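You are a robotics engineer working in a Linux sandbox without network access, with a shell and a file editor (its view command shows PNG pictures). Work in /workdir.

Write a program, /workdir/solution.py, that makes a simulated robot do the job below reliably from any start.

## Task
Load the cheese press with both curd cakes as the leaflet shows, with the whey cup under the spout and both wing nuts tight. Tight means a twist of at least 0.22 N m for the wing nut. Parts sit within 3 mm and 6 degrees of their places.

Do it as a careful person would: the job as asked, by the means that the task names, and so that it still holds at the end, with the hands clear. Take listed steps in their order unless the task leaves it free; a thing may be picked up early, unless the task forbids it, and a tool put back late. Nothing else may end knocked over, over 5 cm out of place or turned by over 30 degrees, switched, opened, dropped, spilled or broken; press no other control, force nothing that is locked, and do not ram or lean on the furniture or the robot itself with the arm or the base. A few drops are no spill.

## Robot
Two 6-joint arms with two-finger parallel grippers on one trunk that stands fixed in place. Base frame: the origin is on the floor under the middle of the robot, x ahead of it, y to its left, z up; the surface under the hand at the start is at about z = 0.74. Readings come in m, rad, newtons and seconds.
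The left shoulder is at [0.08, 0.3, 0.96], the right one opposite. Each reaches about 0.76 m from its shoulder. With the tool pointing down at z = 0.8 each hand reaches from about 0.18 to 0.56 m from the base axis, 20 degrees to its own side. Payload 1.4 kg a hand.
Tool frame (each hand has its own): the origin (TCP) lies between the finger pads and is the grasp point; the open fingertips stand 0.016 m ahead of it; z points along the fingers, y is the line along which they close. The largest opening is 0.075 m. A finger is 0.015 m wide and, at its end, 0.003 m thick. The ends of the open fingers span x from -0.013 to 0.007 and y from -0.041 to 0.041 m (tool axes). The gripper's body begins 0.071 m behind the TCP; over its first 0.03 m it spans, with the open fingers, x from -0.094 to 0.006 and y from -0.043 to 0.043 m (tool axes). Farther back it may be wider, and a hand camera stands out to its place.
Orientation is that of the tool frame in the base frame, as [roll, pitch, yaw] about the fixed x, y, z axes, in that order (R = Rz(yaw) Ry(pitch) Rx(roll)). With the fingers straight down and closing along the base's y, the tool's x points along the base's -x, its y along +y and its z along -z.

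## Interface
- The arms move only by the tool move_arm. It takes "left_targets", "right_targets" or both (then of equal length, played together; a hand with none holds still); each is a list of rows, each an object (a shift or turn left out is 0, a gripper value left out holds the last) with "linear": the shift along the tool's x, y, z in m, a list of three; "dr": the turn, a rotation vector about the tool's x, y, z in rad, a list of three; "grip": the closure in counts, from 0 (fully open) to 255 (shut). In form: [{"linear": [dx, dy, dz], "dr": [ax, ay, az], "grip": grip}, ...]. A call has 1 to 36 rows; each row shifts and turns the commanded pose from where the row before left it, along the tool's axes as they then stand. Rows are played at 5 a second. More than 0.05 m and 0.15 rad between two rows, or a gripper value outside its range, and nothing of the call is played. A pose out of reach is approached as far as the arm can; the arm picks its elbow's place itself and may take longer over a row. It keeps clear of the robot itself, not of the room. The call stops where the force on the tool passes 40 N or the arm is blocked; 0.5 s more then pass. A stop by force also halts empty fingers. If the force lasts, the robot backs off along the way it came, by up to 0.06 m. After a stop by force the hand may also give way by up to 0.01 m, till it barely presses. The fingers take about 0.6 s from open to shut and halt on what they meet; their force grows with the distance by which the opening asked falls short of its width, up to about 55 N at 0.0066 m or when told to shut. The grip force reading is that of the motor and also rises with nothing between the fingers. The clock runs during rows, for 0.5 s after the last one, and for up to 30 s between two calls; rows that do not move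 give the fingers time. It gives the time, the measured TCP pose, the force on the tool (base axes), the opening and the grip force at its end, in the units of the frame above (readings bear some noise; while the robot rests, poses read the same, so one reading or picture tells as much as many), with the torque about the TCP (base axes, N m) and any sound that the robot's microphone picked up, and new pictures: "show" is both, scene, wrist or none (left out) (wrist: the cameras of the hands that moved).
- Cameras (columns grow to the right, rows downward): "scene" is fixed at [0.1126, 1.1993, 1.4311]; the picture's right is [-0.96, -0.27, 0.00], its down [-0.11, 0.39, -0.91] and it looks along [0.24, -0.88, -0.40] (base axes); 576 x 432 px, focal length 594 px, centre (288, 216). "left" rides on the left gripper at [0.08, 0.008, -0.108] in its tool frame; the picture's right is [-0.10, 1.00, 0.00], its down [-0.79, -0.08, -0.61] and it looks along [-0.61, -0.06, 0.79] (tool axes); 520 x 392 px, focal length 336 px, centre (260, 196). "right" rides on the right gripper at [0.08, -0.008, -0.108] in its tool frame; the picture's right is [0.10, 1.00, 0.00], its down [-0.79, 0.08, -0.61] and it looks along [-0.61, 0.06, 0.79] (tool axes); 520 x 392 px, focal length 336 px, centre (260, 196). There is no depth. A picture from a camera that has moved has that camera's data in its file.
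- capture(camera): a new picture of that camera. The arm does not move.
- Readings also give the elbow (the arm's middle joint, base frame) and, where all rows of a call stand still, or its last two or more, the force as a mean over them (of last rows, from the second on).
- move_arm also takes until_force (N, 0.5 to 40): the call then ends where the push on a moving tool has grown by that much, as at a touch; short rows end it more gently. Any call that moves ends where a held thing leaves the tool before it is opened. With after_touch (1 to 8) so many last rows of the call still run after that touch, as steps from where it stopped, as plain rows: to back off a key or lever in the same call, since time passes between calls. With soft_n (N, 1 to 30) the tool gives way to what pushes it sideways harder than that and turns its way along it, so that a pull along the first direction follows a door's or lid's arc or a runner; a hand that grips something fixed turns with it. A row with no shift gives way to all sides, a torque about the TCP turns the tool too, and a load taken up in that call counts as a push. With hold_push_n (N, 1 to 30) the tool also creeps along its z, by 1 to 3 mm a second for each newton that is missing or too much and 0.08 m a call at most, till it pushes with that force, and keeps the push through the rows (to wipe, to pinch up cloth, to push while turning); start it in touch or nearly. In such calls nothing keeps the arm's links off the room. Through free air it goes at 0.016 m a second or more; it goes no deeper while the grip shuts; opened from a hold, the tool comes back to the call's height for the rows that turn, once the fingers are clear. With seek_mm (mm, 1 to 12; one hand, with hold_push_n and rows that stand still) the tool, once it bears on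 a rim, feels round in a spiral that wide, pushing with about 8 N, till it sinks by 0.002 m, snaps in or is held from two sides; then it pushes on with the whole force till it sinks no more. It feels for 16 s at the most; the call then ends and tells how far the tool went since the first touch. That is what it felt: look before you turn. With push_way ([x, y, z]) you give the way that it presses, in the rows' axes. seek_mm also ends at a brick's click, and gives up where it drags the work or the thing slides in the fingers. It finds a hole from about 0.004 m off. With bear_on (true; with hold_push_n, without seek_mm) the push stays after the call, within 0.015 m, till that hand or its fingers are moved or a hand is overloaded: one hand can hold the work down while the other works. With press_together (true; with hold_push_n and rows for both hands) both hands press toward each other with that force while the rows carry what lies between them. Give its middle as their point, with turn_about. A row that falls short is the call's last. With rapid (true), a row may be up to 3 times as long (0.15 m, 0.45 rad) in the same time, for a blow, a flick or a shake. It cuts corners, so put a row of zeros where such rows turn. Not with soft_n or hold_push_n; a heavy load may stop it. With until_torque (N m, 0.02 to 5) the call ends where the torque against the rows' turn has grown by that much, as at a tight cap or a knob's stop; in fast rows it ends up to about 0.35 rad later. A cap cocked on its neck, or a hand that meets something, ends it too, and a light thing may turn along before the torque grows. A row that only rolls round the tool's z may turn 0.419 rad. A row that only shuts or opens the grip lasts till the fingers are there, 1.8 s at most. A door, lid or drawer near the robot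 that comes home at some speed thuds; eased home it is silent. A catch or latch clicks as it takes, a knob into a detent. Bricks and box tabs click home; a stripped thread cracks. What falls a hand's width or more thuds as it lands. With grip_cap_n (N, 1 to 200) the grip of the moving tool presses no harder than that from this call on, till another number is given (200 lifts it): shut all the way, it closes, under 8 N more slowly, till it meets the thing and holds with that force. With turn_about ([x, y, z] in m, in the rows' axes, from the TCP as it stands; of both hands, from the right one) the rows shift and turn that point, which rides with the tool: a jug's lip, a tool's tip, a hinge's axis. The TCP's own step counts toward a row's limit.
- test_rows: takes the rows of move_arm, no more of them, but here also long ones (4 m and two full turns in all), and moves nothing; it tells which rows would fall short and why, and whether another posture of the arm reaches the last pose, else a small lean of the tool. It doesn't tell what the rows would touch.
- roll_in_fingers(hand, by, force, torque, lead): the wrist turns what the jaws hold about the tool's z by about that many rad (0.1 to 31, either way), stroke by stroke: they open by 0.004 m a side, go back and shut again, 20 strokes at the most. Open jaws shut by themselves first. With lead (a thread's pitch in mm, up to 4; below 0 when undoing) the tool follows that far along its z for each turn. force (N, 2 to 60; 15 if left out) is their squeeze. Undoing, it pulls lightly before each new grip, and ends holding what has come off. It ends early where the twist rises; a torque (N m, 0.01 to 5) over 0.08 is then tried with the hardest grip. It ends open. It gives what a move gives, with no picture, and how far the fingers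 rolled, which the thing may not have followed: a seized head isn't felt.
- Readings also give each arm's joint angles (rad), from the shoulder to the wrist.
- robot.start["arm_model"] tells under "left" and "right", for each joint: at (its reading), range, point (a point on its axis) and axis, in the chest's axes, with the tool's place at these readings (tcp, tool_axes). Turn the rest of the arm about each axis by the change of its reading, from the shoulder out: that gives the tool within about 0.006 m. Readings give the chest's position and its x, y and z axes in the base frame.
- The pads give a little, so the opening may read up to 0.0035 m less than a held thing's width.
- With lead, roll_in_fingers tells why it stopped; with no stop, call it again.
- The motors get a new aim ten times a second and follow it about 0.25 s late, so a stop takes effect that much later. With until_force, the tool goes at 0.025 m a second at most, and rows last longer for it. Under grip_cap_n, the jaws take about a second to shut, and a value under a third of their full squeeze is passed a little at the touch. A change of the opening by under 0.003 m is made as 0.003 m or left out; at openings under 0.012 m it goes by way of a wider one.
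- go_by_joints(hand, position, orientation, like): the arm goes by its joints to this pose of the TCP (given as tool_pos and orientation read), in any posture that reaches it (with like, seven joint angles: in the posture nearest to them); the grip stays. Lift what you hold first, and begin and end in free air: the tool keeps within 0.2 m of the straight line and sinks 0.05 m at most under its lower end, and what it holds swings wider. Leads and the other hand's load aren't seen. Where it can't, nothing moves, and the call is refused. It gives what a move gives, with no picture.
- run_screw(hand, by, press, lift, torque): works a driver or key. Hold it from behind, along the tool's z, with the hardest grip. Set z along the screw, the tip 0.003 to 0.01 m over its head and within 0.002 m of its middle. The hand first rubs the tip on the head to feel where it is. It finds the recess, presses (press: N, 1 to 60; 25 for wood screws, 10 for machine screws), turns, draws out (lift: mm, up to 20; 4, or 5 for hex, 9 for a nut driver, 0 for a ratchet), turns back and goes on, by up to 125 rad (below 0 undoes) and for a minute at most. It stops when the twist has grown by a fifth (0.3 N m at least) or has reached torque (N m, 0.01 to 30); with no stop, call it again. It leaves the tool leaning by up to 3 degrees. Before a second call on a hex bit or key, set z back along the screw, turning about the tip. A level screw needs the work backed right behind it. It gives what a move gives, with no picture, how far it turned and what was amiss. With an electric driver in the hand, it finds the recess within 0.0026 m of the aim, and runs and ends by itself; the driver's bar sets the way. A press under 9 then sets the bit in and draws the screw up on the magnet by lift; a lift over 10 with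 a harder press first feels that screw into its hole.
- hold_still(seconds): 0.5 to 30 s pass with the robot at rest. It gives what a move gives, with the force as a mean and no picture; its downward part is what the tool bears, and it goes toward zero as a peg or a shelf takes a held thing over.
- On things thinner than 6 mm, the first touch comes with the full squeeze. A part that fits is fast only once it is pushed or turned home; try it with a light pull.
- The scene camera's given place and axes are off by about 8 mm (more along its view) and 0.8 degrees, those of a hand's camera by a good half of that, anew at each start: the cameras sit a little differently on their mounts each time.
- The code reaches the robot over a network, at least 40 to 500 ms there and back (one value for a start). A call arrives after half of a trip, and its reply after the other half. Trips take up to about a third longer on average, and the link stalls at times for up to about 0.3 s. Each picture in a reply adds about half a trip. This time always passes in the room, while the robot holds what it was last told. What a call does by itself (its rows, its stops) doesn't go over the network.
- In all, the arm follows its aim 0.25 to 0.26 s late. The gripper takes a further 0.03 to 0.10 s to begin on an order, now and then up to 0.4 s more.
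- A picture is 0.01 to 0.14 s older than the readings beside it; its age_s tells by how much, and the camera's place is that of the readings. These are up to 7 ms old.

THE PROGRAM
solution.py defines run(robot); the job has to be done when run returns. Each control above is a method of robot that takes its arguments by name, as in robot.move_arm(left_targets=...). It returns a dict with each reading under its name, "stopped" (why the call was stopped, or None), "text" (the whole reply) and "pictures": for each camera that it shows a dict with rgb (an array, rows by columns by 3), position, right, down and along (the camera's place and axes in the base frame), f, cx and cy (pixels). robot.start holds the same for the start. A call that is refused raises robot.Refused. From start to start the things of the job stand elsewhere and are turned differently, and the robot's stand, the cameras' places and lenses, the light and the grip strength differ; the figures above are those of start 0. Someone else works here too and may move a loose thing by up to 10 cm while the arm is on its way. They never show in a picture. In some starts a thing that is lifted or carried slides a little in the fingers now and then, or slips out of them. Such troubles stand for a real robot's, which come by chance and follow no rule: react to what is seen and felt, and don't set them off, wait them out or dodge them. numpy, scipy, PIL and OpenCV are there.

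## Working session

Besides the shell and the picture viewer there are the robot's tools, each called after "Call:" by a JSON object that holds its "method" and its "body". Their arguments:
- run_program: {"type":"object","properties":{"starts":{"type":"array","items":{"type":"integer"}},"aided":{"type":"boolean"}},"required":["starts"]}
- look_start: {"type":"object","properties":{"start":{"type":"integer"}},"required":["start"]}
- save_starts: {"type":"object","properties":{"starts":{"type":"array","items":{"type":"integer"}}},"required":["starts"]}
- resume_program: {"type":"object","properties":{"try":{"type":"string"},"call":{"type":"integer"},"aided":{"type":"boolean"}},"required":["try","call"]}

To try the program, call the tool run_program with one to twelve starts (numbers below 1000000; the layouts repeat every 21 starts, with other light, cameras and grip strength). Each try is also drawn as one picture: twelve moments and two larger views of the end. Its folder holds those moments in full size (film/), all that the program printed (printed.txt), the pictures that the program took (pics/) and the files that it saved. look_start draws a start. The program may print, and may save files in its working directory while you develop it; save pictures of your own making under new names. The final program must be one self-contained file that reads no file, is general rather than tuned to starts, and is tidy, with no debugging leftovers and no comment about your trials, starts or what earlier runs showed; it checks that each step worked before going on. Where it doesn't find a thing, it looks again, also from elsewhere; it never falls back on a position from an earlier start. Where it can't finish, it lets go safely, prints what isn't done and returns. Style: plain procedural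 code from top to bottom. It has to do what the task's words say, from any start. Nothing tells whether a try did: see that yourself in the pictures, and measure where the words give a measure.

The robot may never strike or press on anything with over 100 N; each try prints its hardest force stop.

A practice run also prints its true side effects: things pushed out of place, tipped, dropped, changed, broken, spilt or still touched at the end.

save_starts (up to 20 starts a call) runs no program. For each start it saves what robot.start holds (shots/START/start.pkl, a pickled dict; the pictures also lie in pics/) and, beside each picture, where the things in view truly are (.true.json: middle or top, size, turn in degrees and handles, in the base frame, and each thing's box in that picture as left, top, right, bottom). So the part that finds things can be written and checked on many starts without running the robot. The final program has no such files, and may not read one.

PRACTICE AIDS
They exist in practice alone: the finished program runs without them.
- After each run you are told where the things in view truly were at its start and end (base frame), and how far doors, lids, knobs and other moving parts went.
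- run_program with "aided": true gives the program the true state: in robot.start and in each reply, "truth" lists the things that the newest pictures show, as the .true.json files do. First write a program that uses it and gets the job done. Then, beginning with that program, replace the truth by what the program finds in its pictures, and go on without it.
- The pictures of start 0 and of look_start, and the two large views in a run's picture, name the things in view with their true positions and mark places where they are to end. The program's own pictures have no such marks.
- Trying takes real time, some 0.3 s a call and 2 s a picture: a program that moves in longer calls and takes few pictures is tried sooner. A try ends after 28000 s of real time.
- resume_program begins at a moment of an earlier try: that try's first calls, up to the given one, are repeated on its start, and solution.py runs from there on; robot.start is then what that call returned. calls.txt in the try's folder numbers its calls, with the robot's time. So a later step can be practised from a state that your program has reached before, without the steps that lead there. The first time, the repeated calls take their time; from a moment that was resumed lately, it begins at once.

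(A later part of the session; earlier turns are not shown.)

```bash
cd /workdir; cat dev/src/10_head.py dev/src/20_shapes.py dev/src/25_parts.py dev/src/30_arm.py
```

```text
"""Load the cheese press: cup, pan, moulds, cakes, followers, bar and wing nuts.

The hand cameras do all the measuring.  The edges of simple solid models are fitted to each
picture, and one Kalman filter keeps the places of the parts together with the errors of the
arms and of the camera mounts.  Units are metres, radians and newtons.
"""
import heapq

import cv2
import numpy as np
from numpy.linalg import inv, norm
from scipy.spatial import ConvexHull
from scipy.spatial.distance import cdist
from scipy.spatial.transform import Rotation

TABLE = 0.74
OPEN = 0.075
JOINTS = [0, 1, 3, 4, 5, 6]
UP = np.array([0.0, 0.0, 1.0])


class Record:
    """Named values."""

    def __init__(self, **values):
        vars(self).update(values)


class Trouble(Exception):
    """A step that did not work."""


class Slipped(Trouble):
    """What the hand held has left it."""


world = Record()


# ---------------------------------------------------------------- rigid motions

def frame(position=(0, 0, 0), turn=(0, 0, 0)):
    pose = np.eye(4)
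    pose[:3, :3] = Rotation.from_rotvec(turn).as_matrix()
    pose[:3, 3] = position
    return pose


def upright(x, y, z, yaw=0.0):
    return frame((x, y, z), (0, 0, yaw))


def leaning(position, heading, lean, spin=0.0):
    """Tool pose whose fingers lean from straight down toward the heading."""
    return (frame(position, (0, 0, heading)) @ frame(turn=(0, np.pi - lean, 0))
            @ frame(turn=(0, 0, spin)))


def shifted(pose, by):
    pose = np.array(pose)
    pose[..., :3, 3] += by
    return pose


def carry(pose, points):
    return points @ np.swapaxes(pose[..., :3, :3], -1, -2) + pose[..., None, :3, 3]


def turn_of(matrix):
    return Rotation.from_matrix(matrix[..., :3, :3]).as_rotvec()


def yaw_of(pose):
    return np.arctan2(pose[1, 0], pose[0, 0])


def tilt_of(pose):
    return np.arccos(np.clip(pose[2, 2], -1, 1))


def wrapped(angle, period=2 * np.pi):
    return (angle + period / 2) % period - period / 2


def unit(vectors):
    return vectors / np.maximum(norm(vectors, axis=-1, keepdims=True), 1e-12)


def cross_matrix(v):
    return np.cross(np.eye(3), v)


def adjoint(pose):
    rot = pose[:3, :3]
    return np.block([[rot, cross_matrix(pose[:3, 3]) @ rot], [np.zeros((3, 3)), rot]])


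# ---------------------------------------------------------------- solid models

def block(corners, lines=()):
    """A convex solid, with the polylines of it that show in pictures."""
    corners = np.array(corners, float)
    hull = ConvexHull(corners)
    return Record(planes=np.unique(hull.equations.round(6), axis=0), faces=corners[hull.simplices],
                  lines=[np.array(line, float) for line in lines])


def box(x0, x1, y0, y1, z0, z1, shows='tsb'):
    """Shows its top, side and bottom edges as the letters say."""
    ring = [(x0, y0), (x1, y0), (x1, y1), (x0, y1), (x0, y0)]
    top, bottom = [(x, y, z1) for x, y in ring], [(x, y, z0) for x, y in ring]
    lines = [top] * ('t' in shows) + [bottom] * ('b' in shows)
    return block(top + bottom, lines + list(zip(top[1:], bottom[1:])) * ('s' in shows))


def polar(x, y, radius, z, angle):
    return np.c_[x + radius * np.cos(angle), y + radius * np.sin(angle), z + 0 * angle]


def circle(x, y, radius, z, count=48):
    return polar(x, y, radius, z, np.linspace(0, 2 * np.pi, count + 1))


def tube(x, y, inner, outer, z0, z1, shows='tsb', profile=None):
    """An upright tube; besides the letters of a box, i is its inner rim and f its inner foot.
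    Its side may show as a turned profile of (radius, height)."""
    profile = np.array(profile or [(outer, z0), (outer, z1)])
    rims = dict(t=profile[-1], b=profile[0], i=(inner, z1), f=(inner, z0))
    return Record(size=(x, y, inner, outer, z0, z1), sides=[(x, y, profile)] * ('s' in shows),
                  lines=[circle(x, y, *rims[key]) for key in shows if key in rims])


def along_lines(lines, step):
    """Evenly spaced points on polylines, and the directions there."""
    points, ways = [np.zeros((0, 3))], [np.zeros((0, 3))]
    for line in lines:
        legs = np.diff(line, axis=0)
        ends = np.r_[0, np.cumsum(norm(legs, axis=1))]
        count = max(1, round(ends[-1] / step))
        at = (np.arange(count) + 0.5) * ends[-1] / count
        leg = np.searchsorted(ends, at) - 1
        points.append(line[leg] + unit(legs[leg]) * (at - ends[leg])[:, None])
        ways.append(unit(legs[leg]))
    return np.vstack(points), np.vstack(ways)


def skin_of(solid, step):
    """Points that cover the outside of a solid."""
    if hasattr(solid, 'size'):
        x, y, _, outer, z0, z1 = solid.size
        return np.vstack([circle(x, y, outer, z, int(6.3 * outer / step) + 4)
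                          for z in np.linspace(z0, z1, int((z1 - z0) / step) + 2)])
    count = int(np.ptp(solid.faces, axis=1).max() / step) + 2
    mix = np.array([(a, b, count - a - b) for a in range(count + 1) for b in range(count + 1 - a)])
    points = (mix @ solid.faces / count).reshape(-1, 3)
    points = points[np.unique(np.round(points / step), axis=0, return_index=True)[1]]
    return np.vstack([points, np.unique(solid.faces.reshape(-1, 3), axis=0)])


def model(*solids, step=0.009, gleam=0.0):
    blocks = [s.planes for s in solids if hasattr(s, 'planes')]
    most = max([len(planes) for planes in blocks], default=1)
    points, ways = along_lines([line for s in solids for line in s.lines], 0.001)
    skin = np.vstack([skin_of(s, step) for s in solids])
    return Record(
        planes=np.array([np.resize(planes, (most, 4)) for planes in blocks]).reshape(-1, most, 4),
        tubes=np.array([s.size for s in solids if hasattr(s, 'size')]).reshape(-1, 6),
        sides=[side for s in solids for side in getattr(s, 'sides', ())],
        points=points, ways=ways, skin=skin, low=skin.min(0), high=skin.max(0), gleam=gleam, squeeze=np.eye(3))


def squeezed(shape, along, ratio):
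    return Record(**{**vars(shape), 'squeeze': np.eye(3) - (1 - ratio) * np.outer(along, along)})


def outline(shape, eye):
    """Edge points and their directions, with the sides of round solids as the eye sees them."""
    lines, eye = [], eye @ inv(shape.squeeze)
    for x, y, profile in shape.sides:
        toward, away = np.arctan2(eye[1] - y, eye[0] - x), np.hypot(eye[0] - x, eye[1] - y)
        (radius, z), (out, up) = profile[:-1].T, np.diff(profile, axis=0).T
        spread = np.arccos(np.clip((radius + out / (up + 1e-9) * (eye[2] - z)) / away, -1, 1))
        for s in SIDES:
            lines += [polar(x, y, *profile[k:k + 2].T, toward + s * spread[k]) for k in np.flatnonzero(np.sin(spread) > 0.01)]
            lines += [polar(x, y, *profile[k + 1], toward + s * np.linspace(*spread[k:k + 2], 16))
                      for k in np.flatnonzero(np.diff(spread))]
    points, ways = along_lines(lines, 0.001)
    return np.vstack([shape.points, points]) @ shape.squeeze, np.vstack([shape.ways, ways]) @ shape.squeeze


def covered(shape, points, eye, grow):
    """Which points the shape, grown a little, hides from the eye."""
    points, ray = points @ inv(shape.squeeze), (eye - points) @ inv(shape.squeeze)
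    normals, level = shape.planes[..., :3], shape.planes[..., 3] - grow
    rate = np.tensordot(ray, normals, (1, 2)) + 1e-12
    cut = -(np.tensordot(points, normals, (1, 2)) + level) / rate
    inside = np.where(rate > 0, cut, 1).min(2, initial=1) - np.where(rate < 0, cut, 0).max(2, initial=0)

    x, y, inner, outer, z0, z1 = shape.tubes.T
    ends = (np.stack([z0 - grow, z1 + grow])[:, None] - points[:, 2:]) / (ray[:, 2:] + 1e-12)
    first, last = np.maximum(ends.min(0), 0), np.minimum(ends.max(0), 1)
    dx, dy = points[:, :1] - x, points[:, 1:2] - y
    flat = ray[:, :1] ** 2 + ray[:, 1:2] ** 2 + 1e-12
    nearest = -(dx * ray[:, :1] + dy * ray[:, 1:2]) / flat
    chords = []
    for radius in (outer + grow, np.maximum(inner - grow, 0) * (inner > 0)):
        half = np.sqrt(np.maximum(nearest ** 2 - (dx ** 2 + dy ** 2 - radius ** 2) / flat, 0))
        chords.append(np.maximum(np.minimum(last, nearest + half) - np.maximum(first, nearest - half), 0))
    return np.hstack([inside, chords[0] - chords[1]]).max(1) * norm(ray, axis=1) > 0.0003


def distance(shape, points):
    """Distance of points from the shape; negative inside."""
    to_blocks = (np.tensordot(points, shape.planes[..., :3], (1, 2)) + shape.planes[..., 3]).max(2)
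    x, y, inner, outer, z0, z1 = shape.tubes.T
    radius = np.hypot(points[:, :1] - x, points[:, 1:2] - y)
    side = np.maximum(radius - outer, np.where(inner > 0, inner - radius, -1))
    end = np.maximum(z0 - points[:, 2:], points[:, 2:] - z1)
    to_tubes = np.where(np.minimum(side, end) > 0, np.hypot(side, end), np.maximum(side, end))
    return np.hstack([to_blocks, to_tubes]).min(1)


# ---------------------------------------------------------------- the parts and the hand

PLATE = 0.010
BED = 0.062
ROD_Y = 0.100
ROD_TOP = 0.210
CUP_X = -0.0893
MOULD_Y = 0.040
SIDES = (1, -1)

PRESS = model(
    box(-0.124, 0.0623, -0.1343, 0.1343, 0.002, PLATE, 'tb'),
    box(-0.058, 0.058, -0.1245, 0.1245, 0.0434, BED),
    tube(CUP_X, 0, 0.0254, 0.0309, PLATE, 0.0165, 'tbif'),
    *[box(-0.05, 0.05, s * 0.1 - 0.015, s * 0.1 + 0.015, PLATE, 0.0434, '') for s in SIDES],
    *[tube(0, s * ROD_Y, 0, 0.00385, BED, ROD_TOP, 'ts') for s in SIDES],
    *[tube(0, s * ROD_Y, 0, 0.0089, BED, 0.064, 't') for s in SIDES],
    *[tube(a * x, s * y, 0, 0.0026, BED, 0.0696, 'sb')
      for a in SIDES for s in SIDES for x, y in ((0.0491, 0.055), (0.0278, 0.0873))])

PAN = model(
    box(-0.0437, 0.0437, -0.0825, 0.0825, 0, 0.0037, 't'),
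    box(0.0416, 0.0437, -0.0825, 0.0825, 0.0037, 0.0175, 't'),
    box(-0.0749, -0.0437, -0.0116, 0.0116, 0, 0.0037, 't'),
    *[box(-0.0437, 0.0437, s * 0.0804, s * 0.0825, 0.0037, 0.0175, 't') for s in SIDES],
    *[box(-0.0437, -0.0416, s * 0.0123, s * 0.0825, 0.0037, 0.0175, 't') for s in SIDES],
    *[box(-0.0749, -0.0437, s * 0.0095, s * 0.0116, 0.0037, 0.0119, 't') for s in SIDES],
    *[tube(0, s * MOULD_Y, 0.0306, 0.0334, 0.0037, 0.0079, 'tif') for s in SIDES], gleam=0.55)

WING = np.array([(8, 2.8), (15.8, 5.5), (21.8, 14.4), (20.2, 21.2), (18.1, 22.1), (11.2, 20.1), (8, 12)]) / 1000
WINGS = [[[(s * x, y, z) for x, z in WING] for y in (-0.0019, 0.0019)] for s in SIDES]
CAKE = [(0, 0), (0.0225, 0), (0.0247, 0.0014), (0.0255, 0.004), (0.0255, 0.041), (0.0248, 0.0434), (0.0229, 0.0452), (0, 0.0452)]

SHAPES = dict(
    press=PRESS,
    pan=PAN,
    cup=model(tube(0, 0, 0.0215, 0.0245, 0.0015, 0.044, 'tsbi'), tube(0, 0, 0, 0.023, 0, 0.002, '')),
    mould=model(tube(0, 0, 0.0281, 0.0296, 0, 0.070, 'tsbi'), tube(0, 0, 0, 0.0281, 0, 0.0035, '')),
    board=model(box(-0.085, 0.085, -0.045, 0.045, 0, 0.012)),
    cake=model(tube(0, 0, 0, 0.0255, 0.004, 0.041, 's', CAKE), tube(0, 0, 0, 0.0225, 0, 0.045, '')),
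    follower=model(tube(0, 0, 0, 0.026, 0.001, 0.0118), tube(0, 0, 0, 0.011, 0.0142, 0.054),
                   tube(0, 0, 0, 0.0105, 0, 0.014, '')),
    bar=model(box(-0.12, 0.12, -0.016, 0.016, 0, 0.016),
              *[tube(s * ROD_Y, 0, 0, 0.0048, 0.0159, 0.016, 't') for s in SIDES]),
    nut=model(tube(0, 0, 0.004, 0.00885, 0, 0.0122, 'tsbi'), *[block(np.vstack(faces), faces) for faces in WINGS]))

WEIGHTS = dict(cup=1.1, pan=2.5, mould=0.4, cake=0.9, follower=0.3, bar=0.8, nut=0.3)

# A finger as (x, y, z) from its gripping face: its thick straight back and its thin slanted edge.
FINGER_BACK = np.array([(6.5, 2.6, 15.5), (6.7, 3.0, 11.5), (6.7, 4.3, 6.5), (6.7, 6.2, -3.5),
                        (6.7, 7.8, -14.5), (6.7, 12.5, -24), (6.7, 15.5, -32.5),
                        (6.7, 18.4, -39.5), (6.7, 21.3, -45.5), (6.7, 24.7, -53.5)]) / 1000
FINGER_EDGE = np.array([(6.5, 0.2, 15.8), (-3, 0.2, 15.5), (-6.1, 0.1, 13.5), (-8.8, 0.1, 10.2),
                        (-14.6, 0, 4.5), (-19.5, 0.3, -1.8), (-25, 0.7, -7.5), (-32.4, 1, -16),
                        (-40, 1.5, -24.2), (-50, 2.2, -34.5)]) / 1000
FINGER_TIP = np.vstack([FINGER_BACK[:5], FINGER_EDGE[:8], [(0.0067, 0, -0.016), (-0.0324, 0.004, -0.016)]])
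FINGER_ROOT = np.vstack([FINGER_BACK[4:], FINGER_EDGE[7:], [(0.0067, 0, -0.016), (0.0067, 0.002, -0.066),
                         (0.0067, 0.025, -0.066), (-0.088, 0.003, -0.066), (-0.088, 0.015, -0.066)]])
FINGERS = [model(block(FINGER_TIP * (1, s, 1), [FINGER_EDGE * (1, s, 1), FINGER_BACK * (1, s, 1)]),
                 block(FINGER_ROOT * (1, s, 1)), step=0.007) for s in SIDES]
PALM = model(box(-0.094, 0.006, -0.048, 0.048, -0.101, -0.064, ''),
             tube(-0.044, 0, 0, 0.032, -0.2, -0.101, ''),
             box(-0.145, -0.075, -0.032, 0.032, -0.205, -0.135, ''), step=0.018)
CAMERA = model(box(0.068, 0.108, -0.024, 0.024, -0.138, -0.098, ''),
               box(-0.015, 0.07, -0.01, 0.01, -0.132, -0.112, ''), step=0.014)


# ---------------------------------------------------------------- arm kinematics

# An arm's unknowns in the filter: joint offsets, sag under gravity, what these two leave over
# in the present posture, how the arm stands on the trunk, and how the camera sits on the hand.
OFFSET, SAG, PLAY, STAND, MOUNT = [slice(k, k + 6) for k in range(0, 30, 6)]
PLAY_SPREAD = np.array([1.5, 1.5, 1.8, 2.2, 2.2, 2.2]) / 1000
ARM_SPREAD = np.r_[10, 15, 15, 40, 25, 45, 0, 15, 15, 25, 30, 0, 1000 * PLAY_SPREAD,
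                   4, 2.5, 2, 4, 9, 0, 4, 4, 6, 8, 8, 8] / 1000
ARM_USUAL = np.r_[[0] * 6, 0, 19, 5, 88, 0, 0, [0] * 10, -15, [0] * 7] / 1000

# A joint's aim has to lead its angle.  The lead is made of an offset, gravity, the pull of the
# cables, the load, friction, friction from gravity, and an offset and a friction of the posture.
DRIVE_USUAL = np.array([(0, 0, 0, 22, 7.5, 0, 0, 0), (0, -10, 0, 22, 5, 58, 0, 0), (0, 0, 0, 18, 8, 38, 0, 0),
                        (0, 0, 4, 50, 21, 25, 0, 0), (0, 0, 5, 70, 20, 20, 0, 0), (0, 0, 5.5, 70, 15, 0, 0, 0)]) / 1000
DRIVE_SPREAD = np.array([(1, 0, 1, 6, 1.5, 0, 2, 1.5), (2, 8, 3, 8, 2, 8, 3, 2), (3, 10, 3, 7, 3, 10, 4.5, 2.5),
                         (2, 20, 4, 25, 3, 20, 4, 2.5), (1, 20, 3, 30, 3, 20, 1.5, 2), (1, 0, 3, 30, 3, 0, 2, 2)]) / 1000


def add_unknowns(spread):
    """Make room in the filter; returns the indices of the new unknowns."""
    first = len(world.cov)
    world.cov = np.pad(world.cov, (0, len(spread)))
    world.cov[first:, first:] = np.diag(np.square(spread))
    return np.arange(first, len(world.cov))


def make_arm(name, side):
    given = world.reading['arm_model'][name]
    chest = np.array(world.reading['chest position'])
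    axes = unit(np.array(given['axis'])[JOINTS])
    points = np.array(given['point'])[JOINTS] + chest
    screws = np.zeros((6, 4, 4))
    screws[:, :3, :3] = [cross_matrix(axis) for axis in axes]
    screws[:, :3, 3] = np.cross(points, axes)
    along = unit(np.array([-0.6093, -0.0597 * side, 0.7907]))
    right = unit(np.array([-0.098 * side, 1, 0]))
    mount = frame((0.0808, 0.008 * side, -0.1082), turn_of(np.c_[right, np.cross(along, right), along]))
    at = np.array(given['at'])[JOINTS]
    return Record(
        name=name, side=side, base=points[0], axes=axes, points=points, screws=screws, at=at,
        zero=frame(np.array(given['tcp']) + chest, turn_of(np.array(given['tool_axes']).T)),
        limits=np.array(given['range'])[JOINTS].T, mount=mount, errors=ARM_USUAL.copy(),
        index=add_unknowns(ARM_SPREAD), stand=np.eye(4), q=at, aim=at, astray=0, opening=OPEN, held=None,
        drive=DRIVE_USUAL.copy(), drive_cov=np.eye(8) * DRIVE_SPREAD[:, None] ** 2)


def other_than(arm):
    return world.arms[arm is world.arms[0]]


def chain(arm, q):
    """Tool pose at joint angles, and the tool's shift and turn for each joint."""
    angle = (q - arm.at)[..., None, None]
    links = np.eye(4) + np.sin(angle) * arm.screws + (1 - np.cos(angle)) * (arm.screws @ arm.screws)
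    links[..., 0, :, :] = arm.stand @ links[..., 0, :, :]
    for joint in range(1, 6):
        links[..., joint, :, :] = links[..., joint - 1, :, :] @ links[..., joint, :, :]
    pose = links[..., 5, :, :] @ arm.zero
    axes = (links[..., :3, :3] @ arm.axes[..., None])[..., 0]
    points = (links[..., :3, :3] @ arm.points[..., None])[..., 0] + links[..., :3, 3]
    shifts = np.cross(axes, pose[..., None, :3, 3] - points)
    return pose, np.swapaxes(np.concatenate([shifts, axes], -1), -1, -2)


def gravity_levers(arm, q, point=(-0.044, 0, -0.12)):
    pose, rates = chain(arm, q)
    middle = pose[..., :3, :3] @ point
    return -rates[..., 2, :] - np.cross(np.swapaxes(rates[..., 3:, :], -1, -2), middle[..., None, :])[..., 2]


def joint_errors(arm, q):
    return arm.errors[OFFSET] + arm.errors[SAG] * gravity_levers(arm, q) + arm.errors[PLAY]


def joints_of(arm):
    """The true joint angles, as far as they are known."""
    return arm.q + joint_errors(arm, arm.q)


def tool_of(arm):
    return chain(arm, joints_of(arm))[0]


def mount_of(arm):
    return arm.mount @ frame(*arm.errors[MOUNT].reshape(2, 3))


def tool_twists(arm):
    """How the tool shifts and turns, in its own axes, with each unknown of the filter."""
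    pose, rates = chain(arm, joints_of(arm))
    rates = np.kron(np.eye(2), pose[:3, :3].T) @ rates
    twists = np.zeros((6, len(world.cov)))
    twists[:, arm.index[:STAND.stop]] = np.hstack([rates, rates * gravity_levers(arm, arm.q), rates,
                                                   adjoint(inv(pose) @ frame(arm.base))])
    return twists


def solve_joints(arm, poses, near=None):
    """Joint angles for tool poses, and how far each is from the nearest limit (< 0: no solution)."""
    poses = np.reshape(poses, (-1, 4, 4))
    if near is None:
        wrist = carry(poses, np.array([[-0.044, 0, -0.166]]))[:, 0] - arm.base
        near = np.tile([0, 0.4, 1.5, 0.6, 1.57, 0], (len(poses), 1))
        near[:, 0] = np.arctan2(wrist[:, 1], wrist[:, 0]) * arm.axes[0, 2]
    q = np.broadcast_to(near, (len(poses), 6)).copy()
    low, high = arm.limits + np.outer((0.26, 0), np.eye(6)[2])
    weight = np.array([1, 1, 1, 0.25, 0.25, 0.25])
    for _ in range(25):
        now, rates = chain(arm, q)
        miss = np.c_[poses[:, :3, 3] - now[:, :3, 3], turn_of(poses @ np.swapaxes(now * (1, 1, 1, 0), 1, 2))] * weight
        if np.abs(miss).max() < 1e-5:
            break
        rates = rates * weight[:, None]
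        across = np.swapaxes(rates, 1, 2)
        step = np.linalg.solve(across @ rates + 2e-5 * np.eye(6), across @ miss[..., None])[..., 0]
        q = np.clip(q + step / np.maximum(1, np.abs(step).max(1, keepdims=True) / 0.4), low, high)
    room = np.minimum(q - low - (0, 0, 0.1, 0, 0, 0), high - q).min(1) - 0.06
    return q, np.where(norm(miss, axis=1) < 3e-4, room, -1.0)


def take_reading(reading):
    """Note the joints and grips of a reply; a changed posture loosens what is known of the play."""
    world.reading = reading
    for arm in world.arms:
        q = np.array(reading[arm.name + '_joint angles'])[JOINTS]
        change = np.abs(q - arm.q)
        kept = np.exp(-norm(change) - 0.15 * np.minimum(change / 0.004, 1) ** 2)
        play = arm.index[PLAY]
        world.cov[play] *= kept[:, None]
        world.cov[:, play] *= kept
        world.cov[play, play] += (1 - kept ** 2) * PLAY_SPREAD ** 2
        arm.errors[PLAY] *= kept
        arm.q, arm.opening = q, reading[arm.name + '_grip_width']


# ---------------------------------------------------------------- things

def all_of(kind):
    return [thing for thing in world.things if thing.kind == kind]


def add_thing(kind, pose, spread):
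    thing = Record(kind=kind, shape=SHAPES[kind], pose=pose, holder=None, index=add_unknowns(spread),
                   done=False, lost=False, share=None)
    world.things.append(thing)
    return thing


def reset_thing(thing, pose, spread, holder=None):
    """Forget what was known: the pose is in the holder's tool frame, or in the base frame."""
    thing.pose, thing.holder = pose, holder
    world.cov[thing.index] = 0
    world.cov[:, thing.index] = 0
    world.cov[np.ix_(thing.index, thing.index)] = np.diag(np.square(spread)) if np.ndim(spread) == 1 else spread


def place_of(thing):
    return tool_of(thing.holder) @ thing.pose if thing.holder else thing.pose


def thing_twists(thing):
    twists = np.zeros((6, len(world.cov)))
    twists[:, thing.index] = np.eye(6)
    return twists + adjoint(inv(thing.pose)) @ tool_twists(thing.holder) if thing.holder else twists


def loosen(thing, spread, axes=np.eye(4)):
    """Allow for a thing having moved by about so much, along and about the axes of a frame in it."""
    moves = adjoint(axes) * spread
    world.cov[np.ix_(thing.index, thing.index)] += moves @ moves.T


def tie_to_press(thing, pose, spread):
    """Forget what was known of a thing but that it has this pose on the press, within so much."""
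    change = np.eye(len(world.cov))
    change[thing.index] = adjoint(inv(pose)) @ thing_twists(world.press)
    thing.pose, world.cov = world.press.pose @ pose, change @ world.cov @ change.T
    loosen(thing, spread)


def hand_over(thing, holder):
    """From now on the thing rides with this arm, or stands free."""
    twists, place = thing_twists(thing), place_of(thing)
    if thing.holder:
        thing.holder.held = None
    thing.holder, thing.pose, thing.shape = holder, place, SHAPES[thing.kind]
    if holder:
        holder.held, thing.pose = thing, inv(tool_of(holder)) @ place
        twists -= adjoint(inv(thing.pose)) @ tool_twists(holder)
    change = np.eye(len(world.cov))
    change[thing.index] = twists
    world.cov = change @ world.cov @ change.T


def hand_parts(opening):
    """The solids of a hand in its tool frame."""
    fingers = [(shape, frame((0, s * opening / 2, 0))) for shape, s in zip(FINGERS, SIDES)]
    return fingers + [(PALM, np.eye(4)), (CAMERA, np.eye(4))]


def correct(change):
    for arm in world.arms:
        arm.errors += change[arm.index]
        arm.stand = frame(arm.base) @ frame(*arm.errors[STAND].reshape(2, 3)) @ frame(-arm.base)
    for thing in world.things:
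        thing.pose = thing.pose @ frame(*change[thing.index].reshape(2, 3))
```

```bash
cd /workdir; cat dev/src/40_vision.py dev/src/45_search.py
```

```text
# ---------------------------------------------------------------- fitting models to pictures

MISFIT = np.diag(np.square([0.00015] * 3 + [0.001] * 3))
SLIPPED = np.array([0.004, 0.0005, 0.004, 0.03, 0.1, 0.03])
NUDGED = np.array([0.005, 0.005, 0, 0, 0, 0.08])
WAYS = 8
SWELL = 0.8  # pixels by which blur may widen or narrow a whole outline


def as_bytes(shares):
    return np.round(255 * np.array(shares)).astype(np.uint8)


def make_view(arm, picture):
    """A picture with maps of its edges in eight directions: sharp, wider and widest."""
    rgb = np.asarray(picture['rgb'], np.float32)
    soft = cv2.GaussianBlur(rgb, (0, 0), 0.9)
    gain = 17.5 / (45 + cv2.blur(rgb.mean(2), (7, 7)))[..., None]
    gx, gy = gain * cv2.Sobel(soft, -1, 1, 0), gain * cv2.Sobel(soft, -1, 0, 1)
    xx, xy, yy = [(a * b).sum(2) for a, b in ((gx, gx), (gx, gy), (gy, gy))]
    maps = [[], [], []]
    for angle in np.arange(WAYS) * np.pi / WAYS:
        lead = float(np.cos(2 * angle)) * (xx - yy) + float(2 * np.sin(2 * angle)) * xy
        edge = np.maximum(lead / np.sqrt(xx + yy + 4) - 0.5, 0)
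        edge /= edge + 5
        for level, size in zip(maps, (1, 3, 7)):
            level.append(cv2.GaussianBlur(cv2.dilate(edge, np.ones((size, size))), (0, 0), 0.3 + 0.35 * size))
    warm = np.clip((np.log((soft[..., 0] + 8) / (soft[..., 2] + 8)) - 0.15) / 0.25, 0, 1)
    white = np.clip((soft.min(2) / np.percentile(soft.min(2), 70) - 1) / 0.5, 0, 1) * (1 - warm)
    return Record(arm=arm, q=arm.q, opening=arm.opening, image=cv2.GaussianBlur(rgb, (0, 0), 0.6),
                  maps=as_bytes(maps), colours=dict(warm=as_bytes(warm), cold=as_bytes(1 - warm), white=as_bytes(white)),
                  focal=picture['f'], centre=np.array([picture['cx'], picture['cy']]) - 0.5,
                  size=np.array(rgb.shape[1::-1]))


def camera_of(view):
    return chain(view.arm, view.q + joint_errors(view.arm, view.q))[0] @ mount_of(view.arm)


def project(view, points):
    return view.focal * points[..., :2] / np.maximum(points[..., 2:], 0.02) + view.centre


def in_picture(view, pixels, border):
    return ((pixels > border) & (pixels < view.size - 1 - border)).all(-1)


def image_edges(view, seen, points, ways):
    """Pixels and normals of edge points, and how the pixels move with the pose."""
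    nudges = np.eye(6)[:, None] * 1e-6
    pixels = project(view, carry(seen, points))
    tangent = unit(project(view, carry(seen, points + 1e-5 * ways)) - pixels)
    moved = project(view, carry(seen, points + nudges[..., :3] + np.cross(nudges[..., 3:], points)))
    return pixels, tangent[:, ::-1] * (-1, 1), np.moveaxis(moved - pixels, 0, 2) / 1e-6


def blockers(view, apart_from, fresh=True):
    """All solids that may hide something, in the camera's frame, with a margin for each."""
    from_base = inv(camera_of(view))
    found = [(t.shape, from_base @ place_of(t), 0.0005) for t in world.things if t is not apart_from]
    for arm in world.arms:
        if arm is view.arm:
            found += [(shape, inv(mount_of(arm)) @ at, 0.001) for shape, at in hand_parts(view.opening)[:3]]
        elif fresh:
            found += [(shape, from_base @ tool_of(arm) @ at, 0.003) for shape, at in hand_parts(arm.opening)]
    return found


def visible_edges(view, shape, seen, others, whole=False):
    """Edge points of a shape that show in the view, or would in a boundless one, a few pixels apart."""
    eye = inv(seen)[:3, 3]
    points, ways = outline(shape, eye)
    ahead = carry(seen, points)
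    pixels = project(view, ahead)
    length = norm(project(view, carry(seen, points + 0.001 * ways)) - pixels, axis=1)
    keep = np.diff(np.floor(np.cumsum(length) / 4), prepend=0) > 0
    keep &= whole | (ahead[:, 2] > 0.04) & in_picture(view, pixels, 4)
    keep[keep] = ~covered(shape, points[keep], eye, -0.0001)
    for other, at, margin in others:
        keep[keep] = ~covered(other, carry(inv(at), ahead[keep]), inv(at)[:3, 3], margin)
    return points[keep], ways[keep]


def way_index(normals):
    return np.round(np.arctan2(normals[:, 1], normals[:, 0]) * WAYS / np.pi).astype(int) % WAYS


def edge_worth(pixels, normals):
    """Edges that lie on top of each other in the picture count only once."""
    one, other = np.nonzero(cdist(pixels, pixels) < 8)
    apart = pixels[one] - pixels[other]
    across = (apart * normals[one]).sum(1)
    return np.minimum(1.6 / np.bincount(one, np.exp(-across ** 2 / 4 - (apart ** 2).sum(1) / 12.5)), 1)


def search_pose(view, pixels, normals, rates, worth, prior):
    """Coarse fit: draw poses from the prior and close in on those whose edges meet the picture's."""
    chosen = np.searchsorted(np.cumsum(worth), np.linspace(0, 0.999 * worth.sum(), min(len(pixels), 160)))
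    pixels, way, rates = pixels[chosen], way_index(normals[chosen]), rates[chosen]
    values, vectors = np.linalg.eigh(prior)
    rates = rates @ (vectors * np.sqrt(np.maximum(values, 0)))
    random = np.random.default_rng(0)
    draws = 1.3 * random.normal(size=(2500, 6))
    for _ in range(6):
        scatter = np.sqrt(np.mean(np.var(draws[:100] @ rates.reshape(-1, 6).T, axis=0)))
        at = np.clip(np.round(pixels + np.tensordot(draws, rates, (1, 2))), 0, view.size - 1).astype(int)
        score = view.maps[int(scatter > 2.5) + int(scatter > 7), way, at[..., 1], at[..., 0]].mean(1) / 255
        best = draws[np.argsort(0.004 * (draws ** 2).sum(1) - score)[:30]]
        draws = np.vstack([best[random.integers(0, 30, 700)], best])
        draws[:700] += 0.6 * random.normal(size=(700, 30)) @ (best - best.mean(0)) / np.sqrt(30)
    return vectors * np.sqrt(np.maximum(values, 0)) @ best[:5].mean(0)


def find_edges(view, pixels, normals, reach, gleam):
    """How far along its normal each point is from an edge, and how clear that edge is.
    On gleaming parts, thin bright lines count as edges too."""
    steps = np.arange(-reach - 2, reach + 2.1, 0.5)
    strip = 0
    for aside in (-1.3, 0, 1.3):
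        at = pixels[:, None] + steps[:, None] * normals[:, None] + aside * normals[:, None, ::-1] * (1, -1)
        strip = strip + cv2.remap(view.image, at.astype(np.float32), None, cv2.INTER_CUBIC,
                                  borderMode=cv2.BORDER_REPLICATE) / 3
    ridge = np.maximum(2 * strip[:, 2:-2] - strip[:, 4:] - strip[:, :-4], 0)
    slope = np.hypot(norm(strip[:, 3:-1] - strip[:, 1:-3], axis=2), gleam * norm(ridge, axis=2))
    slope *= 140 / (45 + strip.mean((1, 2)))[:, None]
    before, here, after = slope[:, :-2], slope[:, 1:-1], slope[:, 2:]
    clear = np.where((here >= before) & (here > after) & (here > 3), here / (here + 12), 0)
    offset = steps[3:-3] + 0.25 * (before - after) / np.minimum(before - 2 * here + after, -1e-6)
    best = (clear * np.exp(-2 * (steps[3:-3] / reach) ** 2)).argmax(1)[:, None]
    offset, clear = [np.take_along_axis(a, best, 1)[:, 0] for a in (offset, clear)]
    return np.where(clear > 0, offset, 0), clear


def fit_edges(view, shape, seen, prior, others, edges=None):
    """Fit the pose of a shape, or of given edges, in the camera's frame; None if too little is in view."""
    def posed(x):
        return seen @ frame(x[:3], x[3:])

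    x = np.zeros(6)
    for stage, reach in enumerate((0, 4, 3, 2.5, 2, 2)):
        if stage in (0, 1, 3):
            points, ways = edges or visible_edges(view, shape, posed(x), others)
            if len(points) < 12:
                return None
        pixels, normals, rates = image_edges(view, posed(x), points, ways)
        across = np.einsum('ni,nij->nj', normals, rates)
        if stage in (0, 1, 3):
            worth = edge_worth(pixels, normals)
        if stage == 0:
            if np.mean(across @ prior * across) * 6 > 1.5:
                x = search_pose(view, pixels, normals, rates, worth, prior)
            continue
        offset, clear = find_edges(view, pixels, normals, reach, shape.gleam)
        wanted, miss = offset + across @ x, offset
        outward = np.sign(((pixels - pixels.mean(0)) * normals).sum(1))
        for _ in range(4):
            weight = worth * clear / (1 + (miss * 4 / reach) ** 2) ** 2
            swell = weight * outward / (weight.sum() + SWELL ** -2)
            weighted = across.T * weight - np.outer(across.T * weight @ outward, swell)
            info, pull = weighted @ across, weighted @ wanted
            x = prior @ np.linalg.solve(np.eye(6) + info @ prior, pull)
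            miss = wanted - across @ x
            miss -= outward * (swell @ miss)
    return Record(info=info, pull=pull, x=x, pose=posed(x), count=worth.sum(),
                  share=np.average(np.minimum(2 * clear, 1) * (np.abs(miss) < 1), weights=worth),
                  surprise=np.sqrt(max(x @ (pull - info @ x), 0)))


def camera_twists(arm, seen, twists):
    """How the pose of something in a camera's frame changes with each unknown."""
    camera = adjoint(inv(mount_of(arm))) @ tool_twists(arm)
    camera[:, arm.index[MOUNT]] += np.eye(6)
    return twists - adjoint(inv(seen)) @ camera


def learn(fit, twists, misfit=MISFIT):
    """Kalman update from a fit."""
    spread = twists @ world.cov
    gain = spread.T @ inv(np.eye(6) + fit.info @ (spread @ twists.T + misfit))
    world.cov -= gain @ fit.info @ spread
    world.cov = (world.cov + world.cov.T) / 2
    correct(gain @ fit.pull)


def align(view):
    """Fit the press and all that sits on it as one body, which shows if the arm is farther off than usual.
    False if they are in view and do not fit."""
    press, from_base = world.press, inv(camera_of(view))
    points, ways = [], []
    for thing in [press] + [thing for thing in world.things if thing.done and thing.kind != 'nut']:
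        edges = visible_edges(view, thing.shape, from_base @ thing.pose, blockers(view, thing))
        points.append(carry(inv(press.pose) @ thing.pose, edges[0]))
        ways.append(edges[1] @ (inv(press.pose) @ thing.pose)[:3, :3].T)
    edges = np.vstack(points), np.vstack(ways)
    if len(edges[0]) < 80:
        return True
    seen, play = from_base @ press.pose, view.arm.index[PLAY]
    twists = camera_twists(view.arm, seen, thing_twists(press))
    prior, wider = twists @ world.cov @ twists.T + MISFIT, twists[:, play] * PLAY_SPREAD
    fits = {more: fit_edges(view, press.shape, seen, prior + more * wider @ wider.T, [], edges) for more in (0, 3, 16)}
    more = max(fits, key=lambda more: fits[more].share - 0.018 * np.sqrt(more) - 0.02 * max(fits[more].surprise, 3))
    if fits[more].share < 0.55 or fits[more].surprise > 4:
        return False
    world.cov[play, play] += more * PLAY_SPREAD ** 2
    learn(fits[more], twists, 4 * MISFIT)
    return True


def measure(view, thing, least=0.65, heeded=False):
    """Update the filter from one thing in a view; gives the share of its edges that was found.
    A heeded thing that fits badly where it should be is tried again as if it had shifted."""
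    seen = inv(camera_of(view)) @ place_of(thing)
    twists = camera_twists(view.arm, seen, thing_twists(thing))
    prior, others = twists @ world.cov @ twists.T + MISFIT, blockers(view, thing)
    fit = fit_edges(view, thing.shape, seen, prior, others)
    if fit is None:
        return None
    if heeded and thing.kind != 'press' and fit.count > 30:
        spread, axes = (SLIPPED, inv(thing.pose)) if thing.holder else (NUDGED, np.eye(4))
        moves = adjoint(axes) * spread
        again = fit_edges(view, thing.shape, seen, prior + moves @ moves.T, others) if fit.share < 0.7 else None
        if again and again.share > max(least + 0.08, fit.share + 0.15):
            loosen(thing, spread, axes)
            fit = again
        elif fit.surprise > 4 and fit.share > least + 0.05:
            loosen(thing, spread / 4, axes)
            fit.surprise /= 2
    if fit.share < least or fit.surprise > (6 if heeded else 4):
        return 0.0 if fit.count > 30 and fit.share < 0.5 else None
    learn(fit, twists)
    return fit.share


def measure_fingers(view):
    """The camera's mount follows from where the open fingers show."""
    arm = view.arm
    lines = [line * (1, s, 1) + (0, s * view.opening / 2, 0) for s in SIDES for line in (FINGER_EDGE[1:], FINGER_BACK)]
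    shape = model(block(np.eye(4, 3) * 0.001, lines))
    seen = inv(mount_of(arm))
    twists = camera_twists(arm, seen, tool_twists(arm))
    fit = fit_edges(view, shape, seen, twists @ world.cov @ twists.T + MISFIT, [])
    if fit is None or fit.share < 0.45:
        return False
    learn(fit, twists)
    return True


# ---------------------------------------------------------------- searching the table

CELL = 0.003
PLAN = np.stack(np.meshgrid(np.arange(0.15, 0.78, CELL), np.arange(-0.7, 0.7, CELL), indexing='ij'), -1)


def rectangle(x, y, z):
    return np.array([(x, y, z), (-x, y, z), (-x, -y, z), (x, -y, z), (x, y, z)])


def pattern(lines, colour, spots, period=0.0):
    """What marks a part from above: level edges, spots of a colour, and its turn of symmetry."""
    points, ways = along_lines(lines, sum(norm(np.diff(line, axis=0), axis=1).sum() for line in lines) / 48)
    return Record(points=points, ways=ways, colour=colour, spots=np.array(spots, float), period=period)


PATTERNS = dict(
    press=pattern([rectangle(0.058, 0.1245, BED), rectangle(0.124, 0.1343, PLATE)[1:3],
                   circle(CUP_X, 0, 0.028, 0.0165)], 'warm', rectangle(0.04, 0.08, BED), np.pi / 2),
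    board=pattern([rectangle(0.085, 0.045, 0.012)], 'warm', rectangle(0.078, 0.038, 0.012), np.pi),
    cake=pattern([circle(0, 0, 0.0245, 0.044)], 'white', circle(0, 0, 0.016, 0.045, 6)),
    mould=pattern([circle(0, 0, 0.0285, 0.070)], 'cold', circle(0, 0, 0.02, 0.070, 6)),
    follower=pattern([circle(0, 0, 0.026, 0.0115), circle(0, 0, 0.011, 0.054)], 'warm',
                     np.vstack([circle(0, 0, 0.02, 0.0115, 5), circle(0, 0, 0.006, 0.054, 3)])),
    bar=pattern([rectangle(0.12, 0.016, 0.016)], 'warm', [(x, 0.008, 0.016) for x in np.linspace(-0.113, 0.113, 7)], np.pi),
    pan=pattern([rectangle(0.0422, 0.0815, 0.018), *[circle(0, s * MOULD_Y, 0.032, 0.005) for s in SIDES],
                 *[np.array([(-0.074, s * 0.01, 0.011), (-0.043, s * 0.01, 0.011)]) for s in SIDES]],
                'cold', rectangle(0.03, 0.06, 0.005), 2 * np.pi),
    cup=pattern([circle(0, 0, 0.0215, 0.044)], 'cold', circle(0, 0, 0.014, 0.044, 6)),
    nut=pattern([circle(0, 0, 0.009, 0.012), rectangle(0.02, 0.002, 0.018)], 'warm',
                [(x, 0, 0.012) for x in (-0.016, -0.009, 0.009, 0.016)], np.pi))
STANDING = np.array([0.004, 0.004, 0.0001, 0.0005, 0.0005, 0.06])
ROUGH = np.array([0.004, 0.004, 0.002, 0.008, 0.008, 0.04])


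def plan_layers(views, height, colour):
    """Edges in eight directions and a colour, as the views show them on a level plane."""
    sums = np.zeros((WAYS + 2, *PLAN.shape[:2]), np.float32)
    cells = np.dstack([PLAN, np.full(PLAN.shape[:2], height)])
    for view in views:
        ahead = carry(inv(camera_of(view)), cells)
        pixels = project(view, ahead)
        shown = (ahead[..., 2] > 0.06) & in_picture(view, pixels, 3) & (ahead[..., 2] < 0.6)
        for shape, at in hand_parts(view.opening)[:3]:
            to_part = inv(at) @ mount_of(view.arm)
            low = shown & (pixels[..., 1] > 0.28 * view.size[1])
            shown[low] = ~covered(shape, carry(to_part, ahead[low]), to_part[:3, 3], 0.0015)
        column, row = np.round(pixels[shown]).astype(int).T
        by_x, by_y = [rate[shown] for rate in np.gradient(pixels, axis=(0, 1))]
        weight = np.minimum(np.abs(by_x[:, 0] * by_y[:, 1] - by_x[:, 1] * by_y[:, 0]) / 10, 1)
        for way, angle in enumerate(np.arange(WAYS) * np.pi / WAYS):
            tangent = by_x * np.cos(angle) + by_y * np.sin(angle)
            sums[way][shown] += weight / 255 * view.maps[1, way_index(tangent[:, ::-1] * (-1, 1)), row, column]
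        sums[WAYS][shown] += weight / 255 * view.colours[colour][row, column]
        sums[-1][shown] += weight
    sums[:WAYS] += 0.005
    sums[WAYS] += 0.02
    return np.pad(sums[:-1] / (sums[-1] + 0.04), ((0, 0), (64, 64), (64, 64)))


def likely_places(views, kind, floor, allowed):
    """The places where the pattern of a part matches best."""
    marks = PATTERNS[kind]
    layers = {z: plan_layers(views, floor + z, marks.colour)
              for z in set(np.r_[marks.points[:, 2], marks.spots[:, 2]].round(4))}

    def mean_at(points, channels):
        total = 0
        for (i, j), z, channel in zip(np.round(points[:, :2] / CELL).astype(int) + 64, points[:, 2].round(4), channels):
            total = total + layers[z][channel, i:i + PLAN.shape[0], j:j + PLAN.shape[1]]
        return total / len(points)

    count = int(marks.period * norm(marks.points[:, :2], axis=1).max() / 0.005) + 1
    yaws = (np.arange(count) - count // 2) * marks.period / count
    best, best_yaw = np.zeros(PLAN.shape[:2]), np.zeros(PLAN.shape[:2])
    for yaw in yaws:
        turned = upright(0, 0, 0, yaw)
        score = (mean_at(carry(turned, marks.points), way_index(carry(turned, marks.ways)))
                 * mean_at(carry(turned, marks.spots), [WAYS] * len(marks.spots)) * allowed)
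        best_yaw[score > best] = yaw
        best = np.maximum(best, score)
    places = []
    for _ in range(7):
        cell = np.unravel_index(best.argmax(), best.shape)
        if best[cell] > 0.06:
            places.append((best[cell], upright(*PLAN[cell], floor, best_yaw[cell])))
        best[norm(PLAN - PLAN[cell], axis=2) < 0.012] = 0
    return places


def judge_place(views, kind, pose, spread, apart_from):
    """Fit the whole model at a likely place; gives how well it matches and the better pose."""
    prior, fits = np.diag(np.square(spread)), []
    for view in sorted(views, key=lambda view: norm(camera_of(view)[:3, 3] - pose[:3, 3])):
        seen = inv(camera_of(view)) @ pose
        if seen[2, 3] > 0.05 and len(fits) < 4:
            fit = fit_edges(view, SHAPES[kind], seen, prior, blockers(view, apart_from, False))
            if fit:
                fits.append((fit, camera_of(view) @ fit.pose))
    if not fits:
        return 0.0, pose
    weights = np.array([fit.count for fit, _ in fits])
    share = weights @ [fit.share for fit, _ in fits] / (weights.sum() + 12)
    return share, max(fits, key=lambda pair: pair[0].count * pair[0].share)[1]


def search(views, kind, floor=TABLE, within=2.0, slack=1.0, apart_from=None):
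    """Places of a kind of part where nothing else is known to stand, the clearest first.
    A thing that is missed is sought within some way of where it was."""
    allowed = np.ones(PLAN.shape[:2], np.float32)
    if apart_from:
        allowed *= norm(PLAN - place_of(apart_from)[:2, 3], axis=2) < within
    cells = np.c_[PLAN.reshape(-1, 2), np.full(allowed.size, floor + 0.004)]
    for thing in world.things:
        if thing is not apart_from and not thing.holder:
            local = carry(inv(thing.pose), cells)
            inside = ((local > thing.shape.low - (0.006, 0.006, 0)) & (local < thing.shape.high + (0.006, 0.006, 0))).all(1)
            allowed[inside.reshape(allowed.shape)] = 0
    found = []
    for score, pose in likely_places(views, kind, floor, allowed):
        share, pose = judge_place(views, kind, pose, slack * ROUGH, apart_from)
        found.append(Record(share=share, pose=upright(*pose[:2, 3], floor, yaw_of(pose)), score=score * share))
    return sorted(found, key=lambda place: -place.score)
```

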